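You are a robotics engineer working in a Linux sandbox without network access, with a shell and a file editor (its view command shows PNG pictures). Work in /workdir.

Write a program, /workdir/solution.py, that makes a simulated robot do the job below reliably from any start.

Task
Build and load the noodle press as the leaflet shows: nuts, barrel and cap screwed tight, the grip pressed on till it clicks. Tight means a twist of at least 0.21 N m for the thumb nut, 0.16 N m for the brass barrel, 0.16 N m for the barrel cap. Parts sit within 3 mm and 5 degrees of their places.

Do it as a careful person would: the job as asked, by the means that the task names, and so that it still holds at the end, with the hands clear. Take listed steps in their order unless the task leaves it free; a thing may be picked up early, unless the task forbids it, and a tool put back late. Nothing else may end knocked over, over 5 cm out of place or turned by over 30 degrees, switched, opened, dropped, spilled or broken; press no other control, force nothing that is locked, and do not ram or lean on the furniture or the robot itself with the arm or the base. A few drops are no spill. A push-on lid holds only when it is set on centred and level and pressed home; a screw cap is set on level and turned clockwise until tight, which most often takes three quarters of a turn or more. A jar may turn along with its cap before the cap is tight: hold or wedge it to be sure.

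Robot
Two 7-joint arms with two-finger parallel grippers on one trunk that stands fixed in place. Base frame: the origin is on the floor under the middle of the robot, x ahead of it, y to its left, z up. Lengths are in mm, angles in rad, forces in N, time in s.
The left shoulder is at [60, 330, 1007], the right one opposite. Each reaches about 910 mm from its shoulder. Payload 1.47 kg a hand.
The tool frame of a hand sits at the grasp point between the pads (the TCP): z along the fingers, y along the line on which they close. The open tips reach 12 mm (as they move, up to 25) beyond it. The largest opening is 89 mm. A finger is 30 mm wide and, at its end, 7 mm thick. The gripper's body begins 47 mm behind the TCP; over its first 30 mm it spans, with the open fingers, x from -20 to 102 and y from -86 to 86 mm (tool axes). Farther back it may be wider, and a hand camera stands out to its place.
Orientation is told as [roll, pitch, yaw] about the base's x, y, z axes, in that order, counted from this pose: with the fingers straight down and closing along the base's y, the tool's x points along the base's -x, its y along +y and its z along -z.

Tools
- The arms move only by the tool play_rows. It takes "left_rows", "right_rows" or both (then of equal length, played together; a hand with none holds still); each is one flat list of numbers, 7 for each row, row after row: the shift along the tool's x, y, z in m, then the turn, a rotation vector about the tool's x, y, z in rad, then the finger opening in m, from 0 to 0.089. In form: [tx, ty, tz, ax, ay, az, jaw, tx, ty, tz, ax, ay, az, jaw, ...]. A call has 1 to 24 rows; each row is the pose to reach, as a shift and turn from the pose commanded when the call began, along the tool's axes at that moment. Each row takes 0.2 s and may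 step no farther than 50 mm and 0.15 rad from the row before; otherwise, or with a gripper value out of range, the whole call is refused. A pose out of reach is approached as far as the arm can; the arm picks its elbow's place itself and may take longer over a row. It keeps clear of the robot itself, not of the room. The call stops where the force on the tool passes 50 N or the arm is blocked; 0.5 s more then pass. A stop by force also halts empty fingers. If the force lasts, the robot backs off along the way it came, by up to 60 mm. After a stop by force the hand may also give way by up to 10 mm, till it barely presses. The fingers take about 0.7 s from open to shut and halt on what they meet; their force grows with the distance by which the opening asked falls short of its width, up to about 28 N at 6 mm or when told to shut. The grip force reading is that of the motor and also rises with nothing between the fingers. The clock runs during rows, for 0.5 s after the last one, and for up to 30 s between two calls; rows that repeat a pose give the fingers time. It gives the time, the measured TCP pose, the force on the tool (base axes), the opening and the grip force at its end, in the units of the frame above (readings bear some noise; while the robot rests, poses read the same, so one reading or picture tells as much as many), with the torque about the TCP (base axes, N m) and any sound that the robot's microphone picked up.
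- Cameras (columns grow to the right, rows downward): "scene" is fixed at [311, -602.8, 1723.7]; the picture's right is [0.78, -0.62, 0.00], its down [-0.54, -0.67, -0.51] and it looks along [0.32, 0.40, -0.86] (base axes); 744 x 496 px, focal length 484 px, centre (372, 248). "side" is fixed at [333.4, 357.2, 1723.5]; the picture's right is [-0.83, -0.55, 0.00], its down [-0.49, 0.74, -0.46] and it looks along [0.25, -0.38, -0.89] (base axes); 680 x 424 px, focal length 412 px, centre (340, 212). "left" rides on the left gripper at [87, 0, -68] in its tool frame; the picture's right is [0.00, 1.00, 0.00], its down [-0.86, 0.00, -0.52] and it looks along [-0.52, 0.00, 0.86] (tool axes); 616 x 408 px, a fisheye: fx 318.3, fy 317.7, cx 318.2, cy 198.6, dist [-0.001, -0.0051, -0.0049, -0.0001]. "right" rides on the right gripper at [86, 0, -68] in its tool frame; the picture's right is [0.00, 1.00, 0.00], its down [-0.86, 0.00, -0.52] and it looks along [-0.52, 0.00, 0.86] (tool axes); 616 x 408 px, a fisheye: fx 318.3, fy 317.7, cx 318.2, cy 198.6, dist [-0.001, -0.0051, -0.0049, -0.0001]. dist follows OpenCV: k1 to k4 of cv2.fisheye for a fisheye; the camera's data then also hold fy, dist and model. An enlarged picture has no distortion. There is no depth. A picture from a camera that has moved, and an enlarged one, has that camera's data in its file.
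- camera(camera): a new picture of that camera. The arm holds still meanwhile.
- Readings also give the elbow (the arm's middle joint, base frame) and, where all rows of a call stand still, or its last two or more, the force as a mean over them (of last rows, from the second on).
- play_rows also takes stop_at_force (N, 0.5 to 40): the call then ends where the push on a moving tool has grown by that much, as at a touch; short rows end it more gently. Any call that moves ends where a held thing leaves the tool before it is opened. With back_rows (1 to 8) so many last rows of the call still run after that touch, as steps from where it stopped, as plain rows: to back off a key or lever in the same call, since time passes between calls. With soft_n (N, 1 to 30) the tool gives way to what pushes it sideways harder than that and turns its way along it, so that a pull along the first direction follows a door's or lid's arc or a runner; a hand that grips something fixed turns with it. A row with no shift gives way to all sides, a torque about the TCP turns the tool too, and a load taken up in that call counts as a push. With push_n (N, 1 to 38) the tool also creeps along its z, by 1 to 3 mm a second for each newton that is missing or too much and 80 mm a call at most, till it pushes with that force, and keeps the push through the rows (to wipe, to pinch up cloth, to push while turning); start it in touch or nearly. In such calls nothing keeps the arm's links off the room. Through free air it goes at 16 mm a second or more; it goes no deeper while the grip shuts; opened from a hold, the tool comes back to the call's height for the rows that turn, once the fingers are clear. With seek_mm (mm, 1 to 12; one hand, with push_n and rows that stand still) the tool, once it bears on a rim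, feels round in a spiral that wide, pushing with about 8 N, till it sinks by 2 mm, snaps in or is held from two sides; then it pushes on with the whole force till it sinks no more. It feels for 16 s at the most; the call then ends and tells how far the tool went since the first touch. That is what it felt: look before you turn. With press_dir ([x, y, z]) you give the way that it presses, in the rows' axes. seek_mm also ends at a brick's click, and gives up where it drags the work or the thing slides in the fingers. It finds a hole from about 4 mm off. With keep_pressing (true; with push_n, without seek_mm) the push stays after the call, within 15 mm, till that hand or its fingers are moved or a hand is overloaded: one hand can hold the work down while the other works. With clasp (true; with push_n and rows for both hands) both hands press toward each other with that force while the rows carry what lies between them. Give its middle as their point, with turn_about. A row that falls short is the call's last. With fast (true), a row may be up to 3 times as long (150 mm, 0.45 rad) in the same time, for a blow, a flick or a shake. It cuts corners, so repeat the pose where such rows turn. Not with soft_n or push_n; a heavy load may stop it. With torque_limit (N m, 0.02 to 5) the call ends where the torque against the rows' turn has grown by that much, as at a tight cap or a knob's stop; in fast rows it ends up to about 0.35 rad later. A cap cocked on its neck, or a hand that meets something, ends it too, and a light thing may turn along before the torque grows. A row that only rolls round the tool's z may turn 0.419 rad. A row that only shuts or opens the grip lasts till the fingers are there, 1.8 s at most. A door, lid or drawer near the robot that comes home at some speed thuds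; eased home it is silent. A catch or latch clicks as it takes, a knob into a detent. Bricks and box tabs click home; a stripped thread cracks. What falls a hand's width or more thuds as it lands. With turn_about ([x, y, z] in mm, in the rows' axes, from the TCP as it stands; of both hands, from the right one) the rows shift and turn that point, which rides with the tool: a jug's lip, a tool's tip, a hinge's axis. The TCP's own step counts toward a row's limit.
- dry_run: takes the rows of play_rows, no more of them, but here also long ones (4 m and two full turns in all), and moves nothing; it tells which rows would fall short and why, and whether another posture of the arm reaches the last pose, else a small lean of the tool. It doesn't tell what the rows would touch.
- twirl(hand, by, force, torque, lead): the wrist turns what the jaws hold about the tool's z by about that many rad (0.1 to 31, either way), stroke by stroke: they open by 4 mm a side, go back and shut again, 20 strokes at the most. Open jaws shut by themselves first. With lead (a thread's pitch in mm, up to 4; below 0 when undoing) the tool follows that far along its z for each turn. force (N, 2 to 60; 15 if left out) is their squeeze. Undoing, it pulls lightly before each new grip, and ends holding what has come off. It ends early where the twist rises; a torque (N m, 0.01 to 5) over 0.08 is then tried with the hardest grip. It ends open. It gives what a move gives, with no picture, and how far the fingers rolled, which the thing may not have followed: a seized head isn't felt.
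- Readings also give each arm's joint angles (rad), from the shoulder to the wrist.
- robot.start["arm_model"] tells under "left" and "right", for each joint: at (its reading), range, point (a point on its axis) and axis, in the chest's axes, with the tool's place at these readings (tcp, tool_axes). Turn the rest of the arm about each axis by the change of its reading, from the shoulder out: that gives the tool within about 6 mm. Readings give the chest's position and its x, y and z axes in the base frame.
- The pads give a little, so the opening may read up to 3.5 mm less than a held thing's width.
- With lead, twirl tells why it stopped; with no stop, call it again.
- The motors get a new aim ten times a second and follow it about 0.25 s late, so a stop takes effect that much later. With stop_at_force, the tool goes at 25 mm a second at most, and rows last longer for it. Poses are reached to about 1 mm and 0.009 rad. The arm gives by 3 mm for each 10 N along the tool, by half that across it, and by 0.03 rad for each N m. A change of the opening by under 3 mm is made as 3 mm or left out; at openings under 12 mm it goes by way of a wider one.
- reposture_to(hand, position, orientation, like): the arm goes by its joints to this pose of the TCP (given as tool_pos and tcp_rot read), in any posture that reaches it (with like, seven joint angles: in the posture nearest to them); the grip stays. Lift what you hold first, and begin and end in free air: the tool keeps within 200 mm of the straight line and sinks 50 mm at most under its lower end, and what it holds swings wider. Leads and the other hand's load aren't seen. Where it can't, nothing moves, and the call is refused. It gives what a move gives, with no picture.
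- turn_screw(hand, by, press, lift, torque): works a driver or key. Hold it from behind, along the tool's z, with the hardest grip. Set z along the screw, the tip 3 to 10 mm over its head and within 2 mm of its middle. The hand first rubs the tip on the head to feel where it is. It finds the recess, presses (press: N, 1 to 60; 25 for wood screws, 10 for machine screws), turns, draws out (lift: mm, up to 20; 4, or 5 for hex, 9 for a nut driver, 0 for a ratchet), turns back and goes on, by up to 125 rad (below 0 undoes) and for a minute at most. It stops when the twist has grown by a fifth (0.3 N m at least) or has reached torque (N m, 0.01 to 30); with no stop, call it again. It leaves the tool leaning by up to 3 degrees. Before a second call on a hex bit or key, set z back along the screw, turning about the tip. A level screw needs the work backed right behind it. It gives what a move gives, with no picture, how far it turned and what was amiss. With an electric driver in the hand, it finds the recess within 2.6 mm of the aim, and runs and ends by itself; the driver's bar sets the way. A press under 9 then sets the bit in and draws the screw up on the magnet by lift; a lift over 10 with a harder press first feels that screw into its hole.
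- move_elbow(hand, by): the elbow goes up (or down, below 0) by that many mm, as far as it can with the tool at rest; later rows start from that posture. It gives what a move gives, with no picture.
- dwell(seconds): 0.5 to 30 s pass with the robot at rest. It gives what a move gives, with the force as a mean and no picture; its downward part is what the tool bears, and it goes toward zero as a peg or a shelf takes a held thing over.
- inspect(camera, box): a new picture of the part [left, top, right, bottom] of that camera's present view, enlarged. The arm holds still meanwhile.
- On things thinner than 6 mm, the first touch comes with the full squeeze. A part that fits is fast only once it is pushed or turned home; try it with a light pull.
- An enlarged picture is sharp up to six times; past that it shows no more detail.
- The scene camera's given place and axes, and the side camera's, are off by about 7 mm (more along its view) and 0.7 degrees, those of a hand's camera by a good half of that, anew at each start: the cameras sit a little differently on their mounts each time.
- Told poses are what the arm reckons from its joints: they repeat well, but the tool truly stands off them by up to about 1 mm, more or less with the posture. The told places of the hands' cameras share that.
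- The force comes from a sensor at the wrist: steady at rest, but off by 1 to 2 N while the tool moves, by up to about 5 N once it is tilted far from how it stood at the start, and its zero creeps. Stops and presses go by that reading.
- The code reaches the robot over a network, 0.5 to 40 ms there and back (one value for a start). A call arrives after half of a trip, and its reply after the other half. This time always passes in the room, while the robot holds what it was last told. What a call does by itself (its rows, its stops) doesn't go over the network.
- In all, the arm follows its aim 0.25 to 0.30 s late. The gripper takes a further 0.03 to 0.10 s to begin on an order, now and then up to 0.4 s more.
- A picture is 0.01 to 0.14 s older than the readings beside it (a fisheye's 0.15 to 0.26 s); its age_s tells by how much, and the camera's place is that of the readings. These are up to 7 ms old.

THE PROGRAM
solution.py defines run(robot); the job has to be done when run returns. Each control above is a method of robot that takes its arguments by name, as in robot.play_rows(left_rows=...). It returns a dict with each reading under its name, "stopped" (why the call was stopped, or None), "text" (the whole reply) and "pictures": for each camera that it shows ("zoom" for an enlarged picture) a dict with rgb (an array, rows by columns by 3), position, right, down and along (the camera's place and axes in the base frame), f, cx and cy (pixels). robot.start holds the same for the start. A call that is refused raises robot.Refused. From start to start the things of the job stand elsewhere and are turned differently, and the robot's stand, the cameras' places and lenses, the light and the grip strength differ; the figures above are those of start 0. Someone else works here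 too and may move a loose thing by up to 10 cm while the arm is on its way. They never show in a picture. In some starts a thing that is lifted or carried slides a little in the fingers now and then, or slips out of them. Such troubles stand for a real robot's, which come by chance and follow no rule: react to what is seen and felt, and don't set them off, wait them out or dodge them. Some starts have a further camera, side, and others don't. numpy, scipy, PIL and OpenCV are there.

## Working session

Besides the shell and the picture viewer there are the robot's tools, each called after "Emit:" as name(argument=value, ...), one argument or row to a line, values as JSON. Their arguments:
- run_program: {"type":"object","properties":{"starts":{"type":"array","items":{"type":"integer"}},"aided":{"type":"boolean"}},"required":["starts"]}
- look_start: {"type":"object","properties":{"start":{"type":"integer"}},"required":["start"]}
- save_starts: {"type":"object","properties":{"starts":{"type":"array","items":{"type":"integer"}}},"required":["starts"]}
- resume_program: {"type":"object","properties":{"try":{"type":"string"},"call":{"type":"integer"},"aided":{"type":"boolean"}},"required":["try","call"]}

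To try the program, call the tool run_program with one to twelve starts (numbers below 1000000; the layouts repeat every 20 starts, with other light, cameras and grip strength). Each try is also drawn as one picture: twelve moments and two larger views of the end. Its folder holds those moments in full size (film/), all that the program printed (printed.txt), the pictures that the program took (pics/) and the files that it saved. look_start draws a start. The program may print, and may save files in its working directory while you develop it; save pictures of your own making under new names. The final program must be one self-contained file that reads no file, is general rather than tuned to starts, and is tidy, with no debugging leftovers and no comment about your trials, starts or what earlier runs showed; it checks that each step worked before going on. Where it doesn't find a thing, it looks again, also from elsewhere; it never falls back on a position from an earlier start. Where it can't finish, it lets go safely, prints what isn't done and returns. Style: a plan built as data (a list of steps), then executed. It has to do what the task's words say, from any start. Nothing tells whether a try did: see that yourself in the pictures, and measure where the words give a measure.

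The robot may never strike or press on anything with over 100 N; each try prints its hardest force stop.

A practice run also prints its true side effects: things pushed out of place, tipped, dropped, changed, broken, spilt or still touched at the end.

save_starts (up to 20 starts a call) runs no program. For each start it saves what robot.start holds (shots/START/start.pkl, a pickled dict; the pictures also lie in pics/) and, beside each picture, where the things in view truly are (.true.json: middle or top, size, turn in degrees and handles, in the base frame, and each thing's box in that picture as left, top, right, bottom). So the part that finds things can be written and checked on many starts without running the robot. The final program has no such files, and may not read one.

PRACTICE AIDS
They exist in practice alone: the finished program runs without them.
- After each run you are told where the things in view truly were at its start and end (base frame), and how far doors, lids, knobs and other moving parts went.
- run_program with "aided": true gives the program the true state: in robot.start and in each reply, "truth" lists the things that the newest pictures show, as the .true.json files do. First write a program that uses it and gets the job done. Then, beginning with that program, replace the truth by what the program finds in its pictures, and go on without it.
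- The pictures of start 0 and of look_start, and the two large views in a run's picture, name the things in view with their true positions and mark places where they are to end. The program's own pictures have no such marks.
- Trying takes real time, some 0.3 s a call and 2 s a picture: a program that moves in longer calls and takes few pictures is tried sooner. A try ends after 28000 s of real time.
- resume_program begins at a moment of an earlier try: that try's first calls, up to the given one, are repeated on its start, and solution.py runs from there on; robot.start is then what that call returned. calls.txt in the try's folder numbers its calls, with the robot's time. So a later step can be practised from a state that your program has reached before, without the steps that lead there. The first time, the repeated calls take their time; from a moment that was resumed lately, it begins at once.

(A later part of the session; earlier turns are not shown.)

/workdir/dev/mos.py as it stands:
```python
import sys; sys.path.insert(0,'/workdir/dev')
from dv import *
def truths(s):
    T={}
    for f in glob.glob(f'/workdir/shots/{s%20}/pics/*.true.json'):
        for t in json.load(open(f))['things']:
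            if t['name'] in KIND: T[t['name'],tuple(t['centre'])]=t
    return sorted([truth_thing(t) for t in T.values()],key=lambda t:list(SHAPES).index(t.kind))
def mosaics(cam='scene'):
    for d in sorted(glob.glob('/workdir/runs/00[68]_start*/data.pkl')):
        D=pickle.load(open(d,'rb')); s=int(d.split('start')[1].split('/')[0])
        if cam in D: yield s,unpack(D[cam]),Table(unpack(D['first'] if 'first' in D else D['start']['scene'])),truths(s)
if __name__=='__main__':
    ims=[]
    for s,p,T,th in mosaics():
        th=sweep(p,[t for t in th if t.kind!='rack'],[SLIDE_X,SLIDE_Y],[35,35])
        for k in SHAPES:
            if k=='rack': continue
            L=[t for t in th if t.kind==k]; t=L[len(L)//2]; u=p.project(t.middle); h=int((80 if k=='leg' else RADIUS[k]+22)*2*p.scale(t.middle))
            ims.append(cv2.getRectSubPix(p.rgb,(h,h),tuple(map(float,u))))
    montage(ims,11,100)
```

```bash
cd /workdir; for s in 114 117 102; do echo "=== $s"; head -40 runs/026_start$s/log.txt | cut -c1-260; grep -n "slide\|pushed\|TROUBLE\|press on" runs/026_start$s/log.txt | cut -c1-200; done
```

```text
=== 114
[2 6s]    > reposture_to 
[12 13s] found base [ 506. -494.  799.] 0 0.53
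[12 13s] found yoke [ 736. -361.  750.] 0 0.66
[12 13s] found rack [ 694. -140.  754.] 0 0.72
[12 13s] found leg [ 731. -174.  788.] 0 0.77 [ 694. -140.  788.] 0 0.77 [ 657. -107.  788.] 0 0.72
[12 13s] found cup [ 388. -643.  756.] 0 0.61
[12 13s] found barrel [ 311. -527.  767.] 94 0.73
[12 13s] found cap [ 203. -731.  748.] 0 0.67
[12 13s] found dough [ 308. -727.  757.] 0 0.85
[12 13s] found plunger [ 436. -779.  784.] 0 0.69
[12 13s] found die [ 119. -647.  748.] 0 0.66
[12 13s] found grip [ 352. -371.  756.] 0 0.92
[12 13s] found nut [ 602. -276.  748.] 0 0.87 [ 791. -272.  748.] 0 0.86 [ 472. -324.  748.] 0 0.86
[14 37s]   travel right [ 506. -494. 1028.] joints [-0.72 -0.02  0.36  1.88  0.01  1.27 -2.44] off [0.7 0.1 1. ]
[16 37s]   update base [0.2 0.1] 0.62
[16 37s]   update yoke [2.6 0. ] 0.76
[16 37s]   update cup [-1.4 -7. ] 0.65
[16 37s]   update barrel [-3.8 -3.6] 0.71
[18 40s]   travel right [ 501. -501.  928.] joints [-0.71  0.05  0.34  2.1  -0.02  1.   -2.43] off [-0.9  0.  -0.2]
[20 44s]   travel right [ 492. -497.  928.] joints [-0.66  0.02  0.29  2.13 -0.01  0.99 -1.21] off [0.2 0.2 0.5]
[22 47s]   travel right [ 468. -392.  948.] joints [-0.64 -0.48  0.51  2.67  0.46  0.5  -0.33] off [-0.1 -0.3 -0.3]
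[24 50s]   travel right [ 433. -549.  928.] joints [-0.92 -0.34  0.42  2.64  0.34  0.38 -0.26] off [ 0.7  0.2 -0.8]
[26 53s]   travel right [ 492. -497.  928.] joints [-1.23  0.03  0.87  2.13 -0.03  0.99  1.25] off [ 0.  -0.3  0.2]
[28 56s]   travel right [ 501. -501.  928.] joints [-1.12  0.07  0.77  2.09 -0.07  1.    2.49] off [ 0.5  0.2 -0.3]
[29 56s] calibrated right on base [-3.26 -1.95  3.59] [-0.33 -0.08  0.12] miss 0.25 z 740.1 (belief-truth [-0.7  1.3  0.1] z[740.0, 858.0] yaw 129.0 tilt 0) [-0.   0.2 -0. ] [ 0.  -0.2  0.1] [-0.2  0.1 -0.1] [ 0.   0.  -0.1] [-0.1 -0.2  0.4] [-0.1 -0.2  0. ] [
[29 56s] slide press 18 [-8.8  32.84  0.  ]
[32 73s]    > move_elbow 
[32 73s]   travel right [ 542. -653.  780.] joints [-0.88  0.64  0.33  1.75 -0.28  0.8  -0.67] off [-0.3 -0.5  0.7]
[34 77s]   pushed [-7.82 31.9   4.38] [ 0.1 -3.3  6.2]
[36 82s]   missed [-1.39 -1.04  9.8 ] [-0.01  0.01  0.  ] None [ 0.1 -0.1  0. ]
[37 84s]   travel right [ 495. -472.  918.] joints [-0.73  0.02  0.41  2.17 -0.01  0.96  0.01] off [ 0.1 -0.3  0. ]
[38 84s]   update base [  6.9 -29.5] 0.68
[38 84s]   update cup [2.2 0.1] 0.55
[38 84s]   update grip [1.  0.2] 0.86
[38 84s]   update nut [ 3.1 -2.4] 0.82
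[38 84s] ==== step 0
[38 84s] pick cup right cost 16 swing, tilt [0. 0.]
[39 98s]   travel right [ 383. -656.  872.] joints [-0.93  0.09  0.14  2.22 -0.02  0.83  0.01] off [0.3 0.2 0.6]
[40 98s]   update base [0.5 0.1] 0.64
[40 98s]   update cup [-0.  -0.7] 0.7
26:[29 56s] slide press 18 [-8.8  32.84  0.  ]
29:[34 77s]   pushed [-7.82 31.9   4.38] [ 0.1 -3.3  6.2]
299:[411 740s] TROUBLE the right arm did not arrive: stopped in row 5 (right hand): the held thing left the tool; the commanded pose is now the measured one
493:[699 1178s] press on [-30.   0.] slack -28.45892973919581
497:[708 1201s] TROUBLE the left arm did not arrive: it fell short
498:[712 1208s] press on [-30.   0.] slack -28.45892973919581
502:[723 1234s] TROUBLE the left arm did not arrive: it fell short
503:[727 1241s] press on [-30.   0.] slack -28.45892973919581
508:[739 1272s] TROUBLE the left arm did not arrive: it fell short
509:[743 1279s] press on [-30.   0.] slack -28.45892973919581
513:[754 1305s] TROUBLE the left arm did not arrive: it fell short
514:[758 1312s] press on [-30.   0.] slack -28.45892973919581
518:[769 1338s] TROUBLE the left arm did not arrive: it fell short
519:[773 1345s] press on [-30.   0.] slack -28.45892973919581
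524:[785 1374s] TROUBLE the left arm did not arrive: it fell short
525:[789 1381s] press on [-30.   0.] slack -28.45892973919581
530:[801 1410s] TROUBLE the left arm did not arrive: it fell short
531:[805 1417s] press on [-30.   0.] slack -28.45892973919581
536:[817 1445s] TROUBLE the left arm did not arrive: it fell short
=== 117
[2 6s]    > reposture_to 
[10 13s] found base [ 477. -514.  799.] 0 0.53
[10 13s] found yoke [ 645. -363.  750.] 0 0.76
[10 13s] found rack [ 764. -220.  754.] 0 0.89
[10 13s] found leg [ 743. -175.  788.] 0 0.80 [ 764. -221.  788.] 0 0.80 [ 784. -267.  788.] 0 0.74
[10 13s] found cup [ 606. -619.  756.] 0 0.79
[10 13s] found barrel [ 150. -783.  767.] 94 0.69
[10 13s] found cap [ 500. -720.  748.] 0 0.79
[10 13s] found dough [ 269. -707.  757.] 0 0.91
[10 13s] found plunger [ 361. -438.  784.] 0 0.83
[10 13s] found die [ 330. -632.  748.] 0 0.72
[10 13s] found grip [ 236. -640.  756.] 0 0.77
[10 13s] found nut [ 625. -204.  748.] 0 0.82 [ 573. -250.  748.] 0 0.81
[18 13s] found nut [ 504. -319.  748.] 0 0.82
[20 39s]   travel right [ 477. -514. 1028.] joints [-0.77 -0.08  0.34  1.95  0.03  1.26 -2.47] off [-0.5 -0.4 -0.8]
[22 39s]   update base [-1.2 -0.6] 0.43
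[22 39s]   update yoke [7.9 2.3] 0.65
[22 39s]   update cup [ 8.3 -4.2] 0.61
[22 39s]   update cap [ 3.8 -7.1] 0.67
[22 39s]   update die [-1.9 -4.5] 0.78
[24 43s]   travel right [ 474. -500.  928.] joints [-0.73 -0.03  0.34  2.19  0.01  0.98 -2.44] off [0.4 0.3 0. ]
[26 46s]   travel right [ 465. -496.  928.] joints [-0.73 -0.07  0.34  2.23  0.03  0.97 -1.24] off [-0.1  0.2  0.4]
[29 50s]    > move_elbow 
[29 50s]   travel right [ 443. -390.  948.] joints [-0.52 -0.57  0.39  2.74  0.41  0.53 -0.3 ] off [-0.4 -0.7  0. ]
[31 53s]   travel right [ 405. -547.  928.] joints [-0.81 -0.42  0.28  2.73  0.28  0.4  -0.2 ] off [-0.2  0.5 -0.4]
[33 56s]   travel right [ 465. -496.  928.] joints [-1.18 -0.08  0.78  2.22  0.07  0.98  1.16] off [ 0.4 -0.6  0.3]
[35 60s]   travel right [ 474. -500.  928.] joints [-1.18 -0.04  0.78  2.19  0.04  0.98  2.42] off [0.5 0.6 0. ]
[36 60s] calibrated right on base [-7.35 -0.49  8.99] [ 0.39  0.03 -0.17] miss 0.26 z 739.9 (belief-truth [-0.4  0.2 -0.1] z[740.0, 858.0] yaw -138.0 tilt 0) [0.  0.1 0.1] [-0.1  0.2  0.2] [ 0.   0.2 -0.4] [-0.1  0.2  0.2] [-0.2 -0.3  0.3] [-0.  -0.1 -0. ] [ 0
[36 60s] slide press 18 [ 8.8  32.84  0.  ]
[38 74s]   travel right [ 437. -656.  780.] joints [-1.36  0.48  0.66  2.11 -0.47  0.69 -0.12] off [ 0.1 -0.4  0.5]
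[40 78s]   pushed [10.55 31.47  4.78] [-1.5 -1.3  7.4]
[42 83s]   missed [-1.27 -0.01 10.2 ] [-0.02  0.    0.01] None [ 0.  -0.1  0.6]
[43 84s]   travel right [ 487. -475.  918.] joints [-1.25 -0.    0.92  2.19  0.    0.96 -0.  ] off [ 0.4 -0.4  0.5]
[44 84s]   update base [-10.1 -31. ] 0.56
[44 84s]   update plunger [ 1.3 -8.8] 0.62
[44 84s]   update nut [ 2.9 -7.8] 0.73
[44 84s] ==== step 0
[44 84s] pick cup right cost 22 swing, tilt [130.   0.]
[46 103s]    > move_elbow 
[46 103s]   travel right [ 613. -608.  872.] joints [-0.75  0.62  0.38  1.49 -0.24  1.07 -2.13] off [ 1.   1.5 -0.3]
29:[36 60s] slide press 18 [ 8.8  32.84  0.  ]
31:[40 78s]   pushed [10.55 31.47  4.78] [-1.5 -1.3  7.4]
490:[678 1148s] press on [-30.   0.] slack -22.276881899315185
494:[687 1171s] TROUBLE the left arm did not arrive: it fell short
495:[691 1178s] press on [-30.   0.] slack -22.276881899315185
499:[702 1206s] TROUBLE the left arm did not arrive: it fell short
500:[706 1214s] press on [-30.   0.] slack -22.276881899315185
505:[718 1244s] TROUBLE the left arm did not arrive: it fell short
506:[722 1251s] press on [-30.   0.] slack -22.276881899315185
511:[734 1281s] TROUBLE the left arm did not arrive: it fell short
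512:[738 1288s] press on [-30.   0.] slack -22.276881899315185
516:[749 1317s] TROUBLE the left arm did not arrive: it fell short
517:[753 1324s] press on [-30.   0.] slack -22.276881899315185
521:[764 1352s] TROUBLE the left arm did not arrive: it fell short
522:[768 1359s] press on [-30.   0.] slack -22.276881899315185
526:[779 1386s] TROUBLE the left arm did not arrive: it fell short
527:[783 1393s] press on [-30.   0.] slack -22.276881899315185
532:[795 1422s] TROUBLE the left arm did not arrive: it fell short
=== 102
[3 10s]    > reposture_to 
[6 20s]    > reposture_to 
[12 20s] found base [ 684. -143.  799.] 0 0.65
[12 20s] found yoke [691.  72. 750.] 0 0.73
[12 20s] found rack [670. 259. 754.] 0 0.57
[12 20s] found leg [718. 268. 788.] 0 0.76 [669. 259. 788.] 0 0.74 [620. 251. 788.] 0 0.72
[12 20s] found cup [ 804. -331.  756.] 0 0.75
[12 20s] found barrel [ 614. -460.  767.] 94 0.77
[12 20s] found cap [ 835. -132.  748.] 0 0.80
[12 20s] found dough [ 801. -443.  757.] 0 0.90
[12 20s] found plunger [ 544. -298.  784.] 0 0.78
[12 20s] found die [552. -95. 748.] 0 0.69
[12 20s] found grip [ 662. -591.  756.] 0 0.74
[12 20s] found nut [556.  57. 748.] 0 0.88 [522. 256. 748.] 0 0.82 [550. 115. 748.] 0 0.80
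[14 47s]   travel right [ 684. -143. 1028.] joints [ 0.05  0.78  0.53  0.81 -0.37  1.63 -2.3 ] off [ 0.4  0.4 -0.6]
[16 47s]   update base [-0.2 -0.1] 0.6
[16 47s]   update yoke [ 0.6 -0.3] 0.8
[16 47s]   update cup [-4.7  3.1] 0.69
[16 47s]   update cap [-3.3  0.6] 0.65
[16 47s]   update plunger [-0.6  2.2] 0.78
[18 50s]   travel right [ 672. -145.  928.] joints [-0.07  0.69  0.55  1.26 -0.36  1.28 -2.26] off [ 0.3 -0.4  0.1]
[20 54s]   travel right [ 663. -148.  928.] joints [ 0.05  0.61  0.34  1.34 -0.2   1.22 -1.11] off [ 0.3  0.7 -0.2]
[22 57s]   travel right [582. -79. 948.] joints [ 0.17  0.13  0.28  2.11 -0.07  0.47  0.05] off [-0.3 -0.2  0. ]
[24 59s]   travel right [ 650. -225.  928.] joints [ 0.03  0.22  0.15  2.05 -0.06  0.44  0.04] off [-0.1 -0.9  0.1]
[26 62s]   travel right [ 663. -148.  928.] joints [ 0.3   0.59 -0.    1.34 -0.    1.22  1.23] off [ 0.9  0.3 -0.4]
[28 66s]   travel right [ 672. -145.  928.] joints [ 0.41  0.63 -0.17  1.27  0.11  1.25  2.38] off [-0.4  0.4  0.2]
[29 66s] calibrated right on base [-2.69 -2.99 -1.46] [ 0.17 -0.4   0.21] miss 0.26 z 739.6 (belief-truth [-0.1  0.  -0.4] z[740.0, 858.0] yaw -90.0 tilt 0) [-0.   0.1 -0.4] [-0.   0.1 -0.2] [ 0.1 -0.2 -0.2] [ 0.  -0.  -0.2] [-0.2 -0.   0.2] [-0.1 -0.1  0. ] [
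[29 66s] slide press 76 [-8.8  32.84  0.  ]
[31 97s]   travel right [ 715. -299.  780.] joints [-0.06  0.86  0.15  1.33 -0.14  0.96 -0.13] off [0.9 0.6 0.5]
[33 102s]   pushed [-6.22 20.84  0.58] [  4.2 -10.9  -3.1]
[34 103s]   missed [ 0.25 -7.42 -1.75] [ 0.01  0.   -0.01] None [-0.5 -6.   1.9]
[36 107s]   travel right [ 669. -129.  918.] joints [ 0.15  0.67  0.25  1.27 -0.16  1.23  0.09] off [-0.6  2.8 -3.9]
[37 107s]   update base [  6.3 -20.6] 0.63
[37 107s]   update yoke [ 4.2 -5.8] 0.75
[37 107s]   update die [ 3.2 -4. ] 0.77
[37 107s] ==== step 0
[37 107s] pick cup right cost 26 swing, tilt [0. 5.]
[38 116s]   travel right [ 788. -330.  872.] joints [-0.05  1.06  0.13  0.72 -0.12  1.28  0.03] off [ 0.4 -0.5 -0.1]
[39 116s]   update base [-0.9  0.8] 0.59
[39 116s]   update cup [ 0.7 -0.6] 0.0
28:[29 66s] slide press 76 [-8.8  32.84  0.  ]
30:[33 102s]   pushed [-6.22 20.84  0.58] [  4.2 -10.9  -3.1]
45:[40 116s] TROUBLE the cup cannot be taken where it lies
145:[142 284s] TROUBLE the left arm did not arrive: stopped in row 9 (left hand): the held thing left the tool; the commanded pose is now the measured one
518:[703 1247s] TROUBLE the cap cannot be taken where it lies
519:[705 1255s] TROUBLE the cap cannot be taken where it lies
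520:[706 1260s] TROUBLE the cap cannot be taken where it lies
521:[707 1265s] TROUBLE the cap cannot be taken where it lies
522:[708 1270s] TROUBLE the cap cannot be taken where it lies
523:[709 1275s] TROUBLE the cap cannot be taken where it lies
524:[710 1280s] TROUBLE the cap cannot be taken where it lies
525:[711 1285s] TROUBLE the cap cannot be taken where it lies
```

```bash
cd /workdir; grep -n "steadied\|  push \|press on" runs/026_start101/log.txt | cut -c1-260; grep -n "steadied\|  push \|press on" runs/026_start115/log.txt | cut -c1-260; cat dev/plan.py; cat dev/kv.py
```

```text
502:[696 1185s] press on [-20.   0.] slack 4.889299249271062
504:[703 1204s]   steadied [0.72 0.42 0.21] 10.7 [0.2 1.3 0.4] [ 1.15  1.29 -0.07  0.77 -0.18 -0.23  0.24]
505:[705 1206s]   push [-0.05  0.08  2.92] None [ 0.1  0.  -0.1] [array([0.1, 1.2, 0.7])] [array([ 419. , -486.8,  952. ])]
506:[706 1207s]   push [-0.15  0.08  0.52] None [0.  0.1 0.2] [array([0.1, 1.5, 0.9])] [array([ 419. , -486.8,  952. ])]
507:[707 1208s]   push [-0.25  0.18 -0.28] None [-0.1  0.1  0.2] [array([0.2, 1.2, 0.9])] [array([ 419. , -486.8,  952. ])]
508:[708 1209s]   push [-0.05  0.08 -1.38] None [-0.2  0.3  1. ] [array([0.1, 1.2, 0.7])] [array([ 419.3, -487. ,  951.4])]
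509:[709 1209s]   push [ 0.25 -0.12 -2.28] None [-0.5  0.3  3. ] [array([0.2, 0.4, 0.3])] [array([ 419.3, -486.8,  950.5])]
510:[710 1210s]   push [ 0.35 -0.22 -2.78] None [-1.2  0.6  5. ] [array([0.8, 0.5, 0.6])] [array([ 419.3, -486.8,  950. ])]
511:[711 1211s]   push [ 0.15  0.28 -2.98] None [-0.7  0.2  6.5] [array([0.5, 0.5, 0.6])] [array([ 419.4, -486.9,  950. ])]
512:[712 1212s]   push [ 0.45  0.18 -3.38] None [-2.5  1.1  8.4] [array([ 1. ,  0.2, -0.7])] [array([ 419.5, -487. ,  949.7])]
513:[713 1212s]   push [ 0.25  0.18 -3.58] None [-1.7  0.5  9.9] [array([ 0.8,  0.4, -2.1])] [array([ 419.4, -486.9,  949.5])]
514:[714 1213s]   push [ 0.25  0.18 -4.08] None [-1.7  0.7 10.9] [array([ 0.9,  0.1, -2.8])] [array([ 419.4, -486.8,  949. ])]
515:[715 1214s]   push [ 0.05 -0.02 -4.88] None [-2.4  1.  12.8] [array([ 1.2, -0.6, -3.3])] [array([ 419.3, -486.9,  948.2])]
517:[716 1215s]   push [-0.25 -0.12 -5.88] snap [-2.7  0.4 13.5] [array([ 1.2, -0.7, -3.7])] [array([ 419.3, -486.9,  947.9])]
547:[791 1344s] press on [-30.  15.] slack 158.75666215513286
549:[798 1363s]   steadied [ 0.47  0.01 -0.75] 10.8 [-0.3  0.2 -0.6] [ 0.96  0.82 -0.61  1.85 -0.19 -0.79  0.55]
550:[800 1365s]   push [0.06 0.16 3.23] None [-0.1 -0.2 -0.1] [array([ 0. ,  0.5, -0.5])] [array([690.7, -50.1, 951.9])]
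551:[801 1366s]   push [-0.04 -0.04  1.43] None [ 0.2 -0.2  0.4] [array([ 0.2,  0.4, -0.8])] [array([690.7, -50.1, 951.8])]
552:[802 1367s]   push [0.26 0.06 0.93] None [ 0.2 -0.2  1.5] [array([ 0.1,  0.4, -0.8])] [array([690.7, -50.2, 951. ])]
553:[803 1368s]   push [ 0.26 -0.04  0.43] None [ 0.  -0.2  2.9] [array([ 0. ,  0.3, -0.8])] [array([690.6, -50.2, 950.5])]
554:[804 1368s]   push [0.26 0.06 0.03] None [ 0.  -0.2  4.1] [array([-0.1,  0.4, -0.8])] [array([691. , -50.1, 950.4])]
555:[805 1369s]   push [ 0.26  0.06 -0.17] None [ 0.  -0.2  5.3] [array([-0.1,  0.4, -0.9])] [array([691. , -50.1, 950.2])]
556:[806 1370s]   push [ 0.36 -0.04 -0.57] None [-0.1 -0.3  7.2] [array([ 0.5,  0.4, -1.7])] [array([690.9, -50.2, 949.8])]
557:[807 1370s]   push [ 0.06 -0.04 -0.67] None [ 0.2 -0.5  8.4] [array([ 0.1,  0.5, -2.9])] [array([690.7, -50.2, 949.7])]
558:[808 1371s]   push [ 0.46  0.16 -0.87] None [-0.3 -0.4  9.2] [array([ 0.3,  0.8, -3.4])] [array([690.9, -50.2, 949.6])]
559:[809 1372s]   push [ 0.36  0.16 -0.97] None [ 0.  -0.9 10.1] [array([ 0.3,  1.1, -4.3])] [array([690.9, -50.2, 949.5])]
560:[810 1373s]   push [ 0.16  0.26 -1.37] None [ 0.2 -1.  11.5] [array([ 0.6,  0.9, -5.3])] [array([690.7, -50.2, 949. ])]
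561:[811 1374s]   push [ 0.16  0.16 -1.67] None [ 0.2 -0.9 12.8] [array([ 0.7,  0.5, -6.2])] [array([690.7, -50.2, 948.8])]
562:[812 1374s]   push [ 0.26  0.16 -2.07] None [ 0.1 -0.9 13.7] [array([ 0.9,  0.3, -6.8])] [array([691. , -50. , 948.5])]
563:[813 1375s]   push [ 0.36  0.16 -2.47] None [ 0.2 -0.9 14.8] [array([ 1. ,  0.1, -7.3])] [array([691. , -50. , 948.1])]
564:[814 1376s]   push [ 0.46  0.06 -2.97] None [-0.2 -1.1 15.7] [array([ 1.2, -0.1, -7.7])] [array([690.9, -49.9, 947.6])]
565:[815 1376s]   push [ 0.76  0.06 -3.37] None [-0.6 -1.3 16.4] [array([ 1.4, -0.3, -8.2])] [array([691. , -49.9, 947.3])]
567:[816 1377s]   push [ 0.66 -0.14 -4.37] snap [-1.4 -1.6 17. ] [array([ 1.8, -0.3, -7.9])] [array([691. , -49.9, 947.2])]
import sys; sys.path.insert(0,'/workdir/dev')
from mos import *
DBG.quiet=True
class Rb: pass
def desc(tr,t):
    pl=tr.goal@t.pose.inverse()@tr.pick
    return f'{tr.arm.side[0]}{np.degrees(tilt_of(tr.pick.R)):.0f}/{tr.cost:.0f}'.replace('-0','0')+(f'(sw{np.degrees(tr.arm.swing(tr.pick)):.0f},{np.degrees(tr.arm.swing(pl)):.0f})' if not upright(t) else '')
class Dry(Builder):
    out=''
    def pick(s,t,plan):
        tr=plan()
        if not tr: raise Trouble('no plan '+t.kind)
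        if tr.cost>25: s.out+=f' {t.kind[:2]}:'+desc(tr,t)
        s.scene.loose.remove(t); tr.arm.held=t; return tr
    def calibrate(s,arm): pass
    def travel(s,*a):
        L=sys._getframe(1).f_locals; raise StopIteration(L['distance']*L['course'],L['cost'])
    def slide_press(s,d):
        try: Builder.slide_press(s,d); s.out+=' NOSLIDE'
        except StopIteration as e: s.scene.move(s.scene.base,s.scene.base.pose.shifted(e.args[0])); s.leeway-=span(e.args[0]); s.out+=f' SLIDE {e.args[0].round()} {e.args[1]:.0f}'
    def relocate(s,t,plan):
        s.out+=' ['; tr=s.pick(t,plan); s.out+=t.kind[:2]+']'; t.pose=tr.goal; s.scene.loose.append(t); tr.arm.held=None
def dry(s):
    r=Rb(); r.start=pickle.load(open(f'/workdir/shots/{s}/start.pkl','rb')); B=Dry(r); S=B.scene; th=truths(s); S.press=th[:1]; S.loose=th[1:]; return B
if __name__=='__main__':
  for s in map(int,sys.argv[1:]):
    B=dry(s); S=B.scene; t0=time.time()
    try:
        B.set_up(PLAN); B.out+=' |'
        for st in PLAN:
            arm,seat=B.fetch(st); t=arm.held; arm.held=None; t.pose=S.base.pose@seat; S.press.append(t)
            if st.twist:
                a,tilt,f,l=B.stroke_range(t)
                if f-l<4: B.out+=f' {t.kind[:2]}~{a.side[0]}{np.degrees(tilt):.0f}:{np.degrees(f-l):.0f}'
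        a,h=B.roles(); sl=h.slack(B.steadying_pose(h))
        if sl<5: B.out+=f' slack {sl:.0f}'
    except Trouble as e: B.out+=f' FAIL {e}'
    print(s,B.out,f'{time.time()-t0:.0f}s',flush=True)
import sys; sys.path.insert(0,'/workdir/dev')
from dv import *
DBG.quiet=True
def loadk(f):
    p,a,b,tr=pickle.load(open(f,'rb')); g=lambda L:[Thing(k,Pose(P,R),s) for k,P,R,s in L]
    return unpack(p),g(a),g(b),tr
def kfiles(run,keys):
    return [f for k in keys for f in sorted(glob.glob(f'/workdir/runs/*{run}/k{int(k):04d}_*.pkl' if k.isdigit() else f'/workdir/runs/*{run}/k*_{k}.pkl'))]
if __name__=='__main__':
    cols,size=int(sys.argv[1]),int(sys.argv[2]); ims=[]
    for spec in sys.argv[3:]:
        run,keys=spec.split(':')
        for f in kfiles(run,keys.split(',')):
            p,a,b,tr=loadk(f); ims.append(label(overlay(p,a,b,k=1.5,n=500) if a else p.rgb.copy(),f.split('start')[1][:-4],30,1))
    montage(ims,cols,size)
```

```bash
cd /workdir; sed -n 38,56p runs/026_start102/log.txt | cut -c1-220; echo ======; grep -n "pick grip" -A22 runs/026_start110/log.txt | cut -c1-230 | head -60; grep "found" runs/026_start110/log.txt | head -14 | cut -c1-150
```

```text
[38 116s]   travel right [ 788. -330.  872.] joints [-0.05  1.06  0.13  0.72 -0.12  1.28  0.03] off [ 0.4 -0.5 -0.1]
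[39 116s]   update base [-0.9  0.8] 0.59
[39 116s]   update cup [ 0.7 -0.6] 0.0
[39 116s]   update cap [ 6.1 -6.2] 0.79
[39 116s]   update dough [ 0.2 -4.5] 0.86
[39 116s]   gone cup [ 850. -294.  756.] 0.78
[40 116s]   measure cup [-0.1 -0. ] 0.77 (belief-truth [-0.2 -0.3 -0.4] z[740.0, 771.0] yaw -127.0 tilt 0)
[40 116s] TROUBLE the cup cannot be taken where it lies
[41 119s] pick cup right cost 40 swing, tilt [ 0. 20.]
[42 126s]   travel right [ 850. -294.  873.] joints [-0.01  1.09  0.13  0.76 -0.14  0.95  0.05] off [ 0.4  0.4 -0.2]
[43 126s]   update cup [0.8 0.7] 0.78
[43 126s]   update cap [0.1 0.1] 0.81
[44 126s]   measure cup [0.1 0. ] 0.51 (belief-truth [ 0.6  0.4 -0.4] z[740.0, 771.0] yaw -127.0 tilt 0)
[45 130s]   travel right [ 851. -294.  796.] joints [-0.01  1.18  0.12  0.81 -0.14  0.8   0.05] off [ 0.2 -0.1  0.4]
[46 130s]   measure cup [-0.1 -0.2] 0.75 (belief-truth [ 0.5  0.2 -0.4] z[740.0, 771.0] yaw -127.0 tilt 0)
[48 133s]   grasp cup gap 79.9 grip 28.2 force [ 0.4 -0.9  1.7] off [ 0.48  0.07 -0.87]
[50 135s]   hold cup gap 79.9 (belief-truth [0.2 0.  0. ] z[774.0, 806.0] yaw -127.0 tilt 0)
[51 138s]   travel right [ 662. -347.  869.] joints [-0.55  0.43  0.51  1.94  0.03  0.55 -0.7 ] off [-0.3  0.4 -0.1]
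[52 138s]   update base [ 0.6 -0.3] 0.66
======
505:[707 1233s] pick grip right cost 0 swing, tilt [0. 0.]
506-[708 1240s]   travel right [ 579. -573.  873.] joints [-0.16  0.45 -0.33  1.75  0.18  0.97 -0.12] off [-1.7  0.5 -1.7]
507-[709 1240s]   update grip [-0.   0.2] 0.83
508-[710 1240s]   measure grip [-0.3  0.1] 0.82 (belief-truth [0.1 0.6 0.5] z[740.0, 771.0] yaw -131.0 tilt 0)
509-[711 1242s]   travel right [ 579. -572.  799.] joints [-0.18  0.57 -0.29  1.79  0.22  0.81 -0.14] off [0.2 0.8 0.2]
510-[712 1242s]   measure grip [-0.5  0.4] 0.8 (belief-truth [-0.3  1.   0.5] z[740.0, 771.0] yaw -131.0 tilt 0)
511-[714 1246s]   grasp grip gap 43.7 grip 27.9 force [ 0.1  0.  -0.1] off [ 0.    0.37 -0.08]
512-[716 1248s]   hold grip gap 43.7 (belief-truth [-1.   0.4  0.2] z[775.0, 806.0] yaw -130.0 tilt 0)
513-[717 1251s]    > play_rows heard: thud, thud | stopped in row 13 (right hand): the held thing left the tool; the commanded pose is now the measured one
514-[717 1251s]   missed [-10.92  60.22  32.64] [-0.   0.   0.1] stopped in row 13 (right hand): the held thing left the tool; the commanded pose is now the measured one [ 0.3  0.3 -0.3]
515-[717 1251s] TROUBLE the right arm did not arrive: stopped in row 13 (right hand): the held thing left the tool; the commanded pose is now the measured one
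516-[718 1252s]    > play_rows heard: thud
517-[722 1262s]    > reposture_to 
518-[730 1262s] found grip
519-[738 1262s] found grip
520-[739 1308s]   travel right [ 691. -274. 1042.] joints [-0.19  0.67  0.54  0.94 -0.32  1.59  0.14] off [-1.2  1.4  1.4]
521-[740 1308s] found grip [ 480. -515.  762.] 90 0.63
522:[740 1308s] pick grip right cost 65 swing, tilt [39.  0.]
523-[741 1336s]   travel right [ 484. -514.  873.] joints [-0.83  0.11  0.43  2.21 -0.06  0.83 -0.62] off [0.  0.3 0.3]
524-[742 1336s]   update grip [ -3.6 -24.2] 0.17
525-[742 1336s]   gone grip
526-[742 1336s] TROUBLE the grip is not where it was
527-[752 1353s] found grip
528-[760 1353s] found grip
529-[761 1395s]   travel right [ 550. -443.  890.] joints [-0.85  0.25  0.66  2.03 -0.19  0.93  0.14] off [-0.7 -1.2 -1.6]
530-[762 1395s] found grip
531-[763 1416s]   travel right [ 549. -613.  890.] joints [-0.96  0.44  0.51  1.75 -0.24  1.02  0.15] off [ 1.1 -0.3 -0.4]
532-[764 1416s] found grip [ 477. -437.  760.] 59 0.49
533:[764 1416s] pick grip right cost 30 swing, tilt [85. 25.]
534-[765 1447s]   travel right [ 474. -445.  873.] joints [-1.24  0.06  0.79  2.32  0.51  0.9  -2.01] off [-0.4  0.2  0.1]
535-[766 1447s]   update grip [-10.1  -2.8] 0.16
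536-[766 1447s]   gone grip
537-[766 1447s] TROUBLE the grip is not where it was
538-[770 1469s]    > reposture_to 
539-[778 1469s] found grip
540-[786 1469s] found grip
541-[787 1514s]   travel right [ 550. -443.  890.] joints [-0.7   0.22  0.5   2.04 -0.13  0.92  0.1 ] off [-0.9 -0.1 -1.1]
542-[788 1514s] found grip
543-[789 1540s]   travel right [ 549. -613.  890.] joints [-0.8   0.41  0.31  1.75 -0.14  1.01  0.09] off [-0.1  0.4 -0.6]
544-[790 1540s] found grip [ 477. -441.  762.] 90 0.51
545:[790 1540s] pick grip right cost 64 swing, tilt [-6.  0.]
546-[791 1572s]   travel right [ 481. -442.  873.] joints [-0.69  0.02  0.43  2.31 -0.01  0.81  0.11] off [ 0.6  0.  -0.1]
547-[792 1572s]   update grip [-3.4 -5.1] 0.2
548-[792 1572s]   gone grip
549-[792 1572s] TROUBLE the grip is not where it was
550-[802 1594s] found grip
551-[810 1594s] found grip
552-[811 1639s]   travel right [ 550. -443.  890.] joints [-0.66  0.21  0.46  2.04 -0.12  0.92  0.09] off [0.1 1.1 0.9]
553-[812 1639s] found grip
554-[813 1662s]   travel right [ 551. -273.  986.] joints [-0.47  0.08  0.6   1.9  -0.05  1.17  0.04] off [-0.  -0.8  0.8]
555-[814 1662s] found grip
556-[815 1687s]   travel right [ 549. -613.  890.] joints [-0.78  0.41  0.29  1.75 -0.13  1.01  0.09] off [ 0.8  0.3 -1.4]
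557-[816 1687s] found grip [ 478. -437.  760.] 59 0.52
558:[816 1687s] pick grip right cost 29 swing, tilt [84. 25.]
559-[817 1721s]   travel right [ 474. -445.  873.] joints [-0.94  0.04  0.49  2.33  0.55  0.89 -2.01] off [-0.5  0.1 -0.1]
560-[818 1721s]   update grip [-11.5   0.2] 0.17
561-[818 1721s]   gone grip
562-[818 1721s] TROUBLE the grip is not where it was
563-[822 1743s]    > reposture_to 
564-[830 1743s] found grip
[14 20s] found base [ 670. -148.  799.] 0 0.66
[14 20s] found yoke [716.  98. 750.] 0 0.80
[14 20s] found rack [692. 260. 754.] 0 0.78
[14 20s] found leg [744. 261. 788.] 0 0.78 [694. 261. 788.] 0 0.76 [643. 261. 788.] 0 0.75
[14 20s] found cup [ 724. -475.  756.] 0 0.55
[14 20s] found barrel [ 755. -308.  767.] 94 0.73
[14 20s] found cap [ 646. -351.  748.] 0 0.83
[14 20s] found dough [ 561. -467.  757.] 0 0.88
[14 20s] found plunger [ 844. -292.  784.] 0 0.76
[14 20s] found die [ 854. -104.  748.] 0 0.74
[14 20s] found grip [ 572. -573.  756.] 0 0.85
[14 20s] found nut [526.  -7. 748.] 0 0.88 [512.  77. 748.] 0 0.87 [581.  83. 748.] 0 0.87
[730 1262s] found grip
[738 1262s] found grip
```

```bash
cd /workdir; grep -n "dough\|plunger\|grip" runs/026_start101/log.txt | grep -v "update\|grasp [lncydb][eua]" | cut -c1-200 | tail -28; grep -n "pick plunger" -A32 runs/026_start101/log.txt | grep "lower\|rests" | cut -c1-200; ls runs/026_start101 | grep -v "^k0"; cat runs/026_start101/printed.txt
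```

```text
9:[13 14s] found dough [ 479. -706.  757.] 0 0.66
10:[13 14s] found plunger [ 336. -814.  784.] 0 0.60
12:[13 14s] found grip [ 121. -787.  756.] 0 0.91
169:[166 277s]   grasp yoke gap 65.2 grip 26.9 force [ 0.5 -0.3  0.1] off [-0.03  0.28  0.54]
313:[431 769s]   grasp die gap 40.0 grip 27.0 force [-0.3 -0.2 -0.4] off [ 0.84 -0.5  -0.01]
384:[513 904s]   gone dough [ 484. -680.  757.] 0.83
394:[543 958s] pick dough right cost 0 swing, tilt [0. 0.]
399:[546 964s]   measure dough [-0.1 -0. ] 0.9 (belief-truth [0.8 1.2 0.4] z[740.0, 775.0] yaw -113.0 tilt 0)
401:[548 968s]   measure dough [0.6 0.1] 0.88 (belief-truth [1.4 1.4 0.4] z[740.0, 775.0] yaw -113.0 tilt 0)
402:[551 973s]   grasp dough gap 33.9 grip 1.4 force [-0.6 -0.2  0.9] off [-0.09 -0.33 -0.14]
403:[554 974s]   hold dough gap 33.9 (belief-truth [ 0.3  0.3 -0.4] z[775.0, 810.0] yaw -113.0 tilt 0)
408:[560 978s]   hold dough gap 33.9 (belief-truth [0.  0.1 0.1] z[944.0, 980.0] yaw -103.0 tilt 0)
413:[570 993s]   confirm dough [ 1.51 -0.48] 0.89 (belief-truth [-0.9  1.6 -0.7] z[860.0, 895.0] yaw -103.0 tilt 0)
415:[570 993s] pick plunger right cost 0 swing, tilt [0. 0.]
418:[573 998s]   measure plunger [-0.1  0. ] 0.79 (belief-truth [0.6 0.8 0.5] z[740.0, 827.0] yaw -135.0 tilt 0)
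420:[575 1000s]   measure plunger [-0.1 -0.1] 0.81 (belief-truth [0.5 0.7 0.5] z[740.0, 827.0] yaw -135.0 tilt 0)
421:[577 1004s]   grasp plunger gap 10.7 grip 26.9 force [-0.3 -0.4  0.2] off [ 0.29  0.28 -0.01]
422:[579 1006s]   hold plunger gap 10.7 (belief-truth [-0.1  0.9  0.1] z[774.0, 862.0] yaw -135.0 tilt 0)
427:[584 1009s]   hold plunger gap 10.7 (belief-truth [ 0.1  0.2 -0.5] z[943.0, 1030.0] yaw -106.0 tilt 0)
437:[598 1024s]   hold plunger gap 10.7 (belief-truth [ 0.4  0.3 -0.1] z[944.0, 1031.0] yaw -106.0 tilt 0)
445:[610 1045s]   confirm plunger [ 1.88 -1.69] 0.73 (belief-truth [-0.2  2.   1.5] z[894.0, 981.0] yaw -106.0 tilt 0)
483:[671 1149s] pick grip right cost 0 swing, tilt [-0.  0.]
486:[675 1158s]   measure grip [-0.1  0.4] 0.83 (belief-truth [0.3 1.9 0.5] z[740.0, 771.0] yaw -110.0 tilt 0)
488:[677 1160s]   measure grip [ 0.3 -0.3] 0.84 (belief-truth [0.6 1.6 0.5] z[740.0, 771.0] yaw -110.0 tilt 0)
489:[679 1164s]   grasp grip gap 43.2 grip 26.7 force [-0.4  0.2  0.4] off [ 0.17 -0.68  0.32]
490:[681 1165s]   hold grip gap 43.2 (belief-truth [-0.3  1.6  0.2] z[776.0, 807.0] yaw -110.0 tilt 0)
495:[686 1169s]   hold grip gap 43.2 (belief-truth [-1.2  0.6  0.4] z[1007.0, 1038.0] yaw -51.0 tilt 0)
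501:[696 1185s]   confirm grip [-2.37  0.58] 0.86 (belief-truth [ 2.1  0.1 -0.5] z[970.0, 1001.0] yaw -51.0 tilt 0)
428-[589 1019s]   lower: above 22.5 aside [ 0.81 -0.59] push [-0.3 -0.2 -0.1] True
429-[590 1020s]   lower: above 22.4 aside [ 0.31 -0.39] push [-0.2 -0.9  0.1] True
430-[591 1021s]   lower: above 23.0 aside [ 0.71 -0.19] push [-0.2 -0.2  0.2] True
431-[591 1021s]   rests at [ -0.11   2.48 178.  ] short 23.0
438-[603 1034s]   lower: above 22.5 aside [0.31 0.23] push [-0.2  0.   0.2] True
439-[604 1035s]   lower: above 21.8 aside [ 0.41 -0.37] push [-0.5 -0.3  1.1] True
440-[605 1036s]   lower: above 21.3 aside [ 0.21 -0.67] push [-0.3 -0.3  0.6] True
441-[605 1036s]   rests at [  0.22   1.21 176.3 ] short 21.3
443-[606 1041s]   sought; rests at [  0.43   0.74 149.  ] short -6.0
calls.txt
film
film.png
log.txt
pics
printed.txt
solution.py
state00_31.pkl
state01_54.pkl
state02_81.pkl
state03_131.pkl
state04_159.pkl
state05_184.pkl
state06_266.pkl
state07_338.pkl
state08_424.pkl
state09_447.pkl
state10_543.pkl
state11_570.pkl
state12_610.pkl
state13_671.pkl
trouble: the right arm did not arrive: stopped in row 5 (right hand): the held thing left the tool; the commanded pose is now the measured one
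```

```bash
cd /workdir; sed -n 423,445p runs/026_start101/log.txt | cut -c1-200; cat > dev/ins.py <<'E'
import glob,re,sys,collections,numpy as np
np.set_printoptions(precision=1,suppress=True,linewidth=200)
R=collections.defaultdict(list)
vec=lambda s:np.array([float(x) for x in s.split()])
for f in sorted(glob.glob('/workdir/runs/*/log.txt')):
    n=int(f.split('/')[-2][:3])
    if n<int(sys.argv[1]): continue
    kind=None; host=np.zeros(2); press=None; hs=0
    for l in open(f):
        if m:=re.search(r'\] pick (\w+)',l): kind=m[1]
        if m:=re.search(r'  press \[.*?\] (\S+) .*belief-truth \[(.*?)\]',l): press=vec(m[2])[:2]; host=np.zeros(2)
        if m:=re.search(r'  host \w+ \[(.*?)\] (\S+)',l): host=vec(m[1]); hs=float(m[2])
        if m:=re.search(r'  hold .*belief-truth \[(.*?)\]',l): hold=vec(m[1])
        if (m:=re.search(r'\]   rests at \[(.*?)\] short (\S+)',l)) and press is not None:
            R[kind].append((f.split('/')[-2],np.hypot(*(press-hold[:2])),np.hypot(*host),np.hypot(*(press+host*(hs>.3)-hold[:2])),float(m[2]),hs))
for k,L in R.items():
    A=np.array([x[1:] for x in L]); print(k,len(L),'err without host',np.percentile(A[:,0],[50,90,100]),'host shift',np.percentile(A[:,1],[50,90,100]),'with host',np.percentile(A[:,2],[50,90,100]),'min score',A[:,4].min())
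    for x in L:
        if x[4]>2.5: print('     stuck',x[0],np.array(x[1:]))
E
python dev/ins.py 15
```

```text
[580 1009s]   travel right [ 409. -490. 1024.] joints [-0.15 -0.34 -0.24  2.21 -0.08  1.26  0.15] off [-1.6  1.2 -1. ]
[581 1009s]   update base [-0.  0.] 0.65
[582 1009s]   press [-0.3  -0.27] 0.54 -133.8 (belief-truth [-0.1  1.5 -0. ] z[740.0, 858.0] yaw -133.0 tilt 0)
[583 1009s]   host barrel [1.06 1.98] 0.57
[584 1009s]   hold plunger gap 10.7 (belief-truth [ 0.1  0.2 -0.5] z[943.0, 1030.0] yaw -106.0 tilt 0)
[589 1019s]   lower: above 22.5 aside [ 0.81 -0.59] push [-0.3 -0.2 -0.1] True
[590 1020s]   lower: above 22.4 aside [ 0.31 -0.39] push [-0.2 -0.9  0.1] True
[591 1021s]   lower: above 23.0 aside [ 0.71 -0.19] push [-0.2 -0.2  0.2] True
[591 1021s]   rests at [ -0.11   2.48 178.  ] short 23.0
[592 1021s]   stuck (belief-truth [-0.4  0.3 -0.5] z[918.0, 1005.0] yaw -106.0 tilt 0)
[594 1024s]   travel right [ 408. -490. 1024.] joints [-0.15 -0.33 -0.25  2.2  -0.08  1.27  0.14] off [ 0.1 -0.4  0.4]
[595 1024s]   update base [0.3 0. ] 0.64
[596 1024s]   press [-0.26 -0.17] 0.53 -133.7 (belief-truth [-0.   1.3 -0. ] z[740.0, 858.0] yaw -133.0 tilt 0)
[597 1024s]   host barrel [0.78 1.4 ] 0.54
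[598 1024s]   hold plunger gap 10.7 (belief-truth [ 0.4  0.3 -0.1] z[944.0, 1031.0] yaw -106.0 tilt 0)
[603 1034s]   lower: above 22.5 aside [0.31 0.23] push [-0.2  0.   0.2] True
[604 1035s]   lower: above 21.8 aside [ 0.41 -0.37] push [-0.5 -0.3  1.1] True
[605 1036s]   lower: above 21.3 aside [ 0.21 -0.67] push [-0.3 -0.3  0.6] True
[605 1036s]   rests at [  0.22   1.21 176.3 ] short 21.3
[606 1041s]    > play_rows the right tool went since the first touch: [0.1, -0.5, -4.6] | stopped in row 2 (right hand): it sank and bears again, or is held from two sides; the commanded pose is now t
[606 1041s]   sought; rests at [  0.43   0.74 149.  ] short -6.0
[609 1045s]   press [0.02 0.32] 0.57 -133.8 (belief-truth [-0.   1.6 -0. ] z[740.0, 858.0] yaw -133.0 tilt 0)
[610 1045s]   confirm plunger [ 1.88 -1.69] 0.73 (belief-truth [-0.2  2.   1.5] z[894.0, 981.0] yaw -106.0 tilt 0)
grip 22 err without host [1.5 2.  2.2] host shift [0.6 1.1 2.2] with host [1.8 2.5 3.3] min score 0.0
     stuck 019_start84 [1.1 1.1 2.2 2.7 0.5]
     stuck 019_start84 [1.4 1.2 2.5 2.8 0.5]
cup 31 err without host [1.1 2.2 2.5] host shift [0. 0. 0.] with host [1.1 2.2 2.5] min score 0.0
     stuck 019_start86 [1.6 0.  1.6 7.5 0. ]
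     stuck 019_start86 [1.9 0.  1.9 7.2 0. ]
     stuck 019_start86 [2.2 0.  2.2 4.2 0. ]
     stuck 019_start95 [2.5 0.  2.5 4.4 0. ]
     stuck 019_start95 [1.7 0.  1.7 4.5 0. ]
     stuck 019_start95 [1.9 0.  1.9 2.6 0. ]
leg 81 err without host [0.8 1.6 7. ] host shift [0.2 0.5 1.6] with host [0.7 1.7 6.5] min score 0.51
     stuck 019_start80 [ 0.4  0.   0.4 16.1  0.9]
     stuck 019_start80 [ 0.1  0.   0.2 16.2  0.9]
     stuck 019_start80 [ 0.8  0.1  0.9 15.1  0.9]
     stuck 024_start117 [ 7.   0.5  6.5 98.5  0.6]
     stuck 024_start117 [ 6.1  0.4  6.  92.3  0.6]
yoke 26 err without host [  0.9   2.1 203.2] host shift [0. 0. 0.] with host [  0.9   2.1 203.2] min score 0.61
     stuck 019_start92 [ 1.1  0.   1.1 26.8  0.8]
     stuck 019_start92 [ 1.5  0.   1.5 27.   0.8]
     stuck 026_start110 [ 2.3  0.   2.3 11.5  0.9]
     stuck 026_start110 [ 1.8  0.   1.8 24.5  0.9]
nut 72 err without host [1.  1.9 5.5] host shift [0.3 1.  1.4] with host [0.8 1.7 5.4] min score 0.59
     stuck 019_start88 [0.8 0.3 0.5 5.2 0.7]
     stuck 019_start96 [5.  0.3 4.7 7.3 0.8]
     stuck 019_start96 [5.5 0.2 5.4 7.  0.9]
die 21 err without host [1.1 2.1 2.1] host shift [0.3 0.5 0.7] with host [1.2 2.1 2.2] min score 0.45
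barrel 21 err without host [1.1 1.8 2.2] host shift [0.2 0.5 0.8] with host [1.2 1.8 1.9] min score 0.55
dough 21 err without host [1.3 2.3 6.8] host shift [0.8 1.3 2.1] with host [1.8 2.8 6.1] min score 0.48
plunger 21 err without host [1.2 1.9 2.5] host shift [0.5 1.2 2.2] with host [1.3 2.8 3.4] min score 0.47
     stuck 026_start101 [ 1.3  2.2  3.4 23.   0.6]
     stuck 026_start101 [ 1.1  1.6  2.4 21.3  0.5]
cap 22 err without host [1.3 2.3 2.8] host shift [0.5 1.2 1.8] with host [1.5 2.7 3.7] min score 0.43
     stuck 019_start99 [1.9 0.7 2.5 3.  0.6]
     stuck 019_start99 [1.4 0.6 1.8 2.9 0.6]
     stuck 024_start108 [0.3 1.6 1.3 2.8 0.5]
     stuck 024_start114 [2.5 0.4 2.8 2.9 0.4]
     stuck 026_start114 [2.8 1.  3.7 3.7 0.5]
     stuck 026_start117 [0.9 1.  1.8 3.2 0.4]
```

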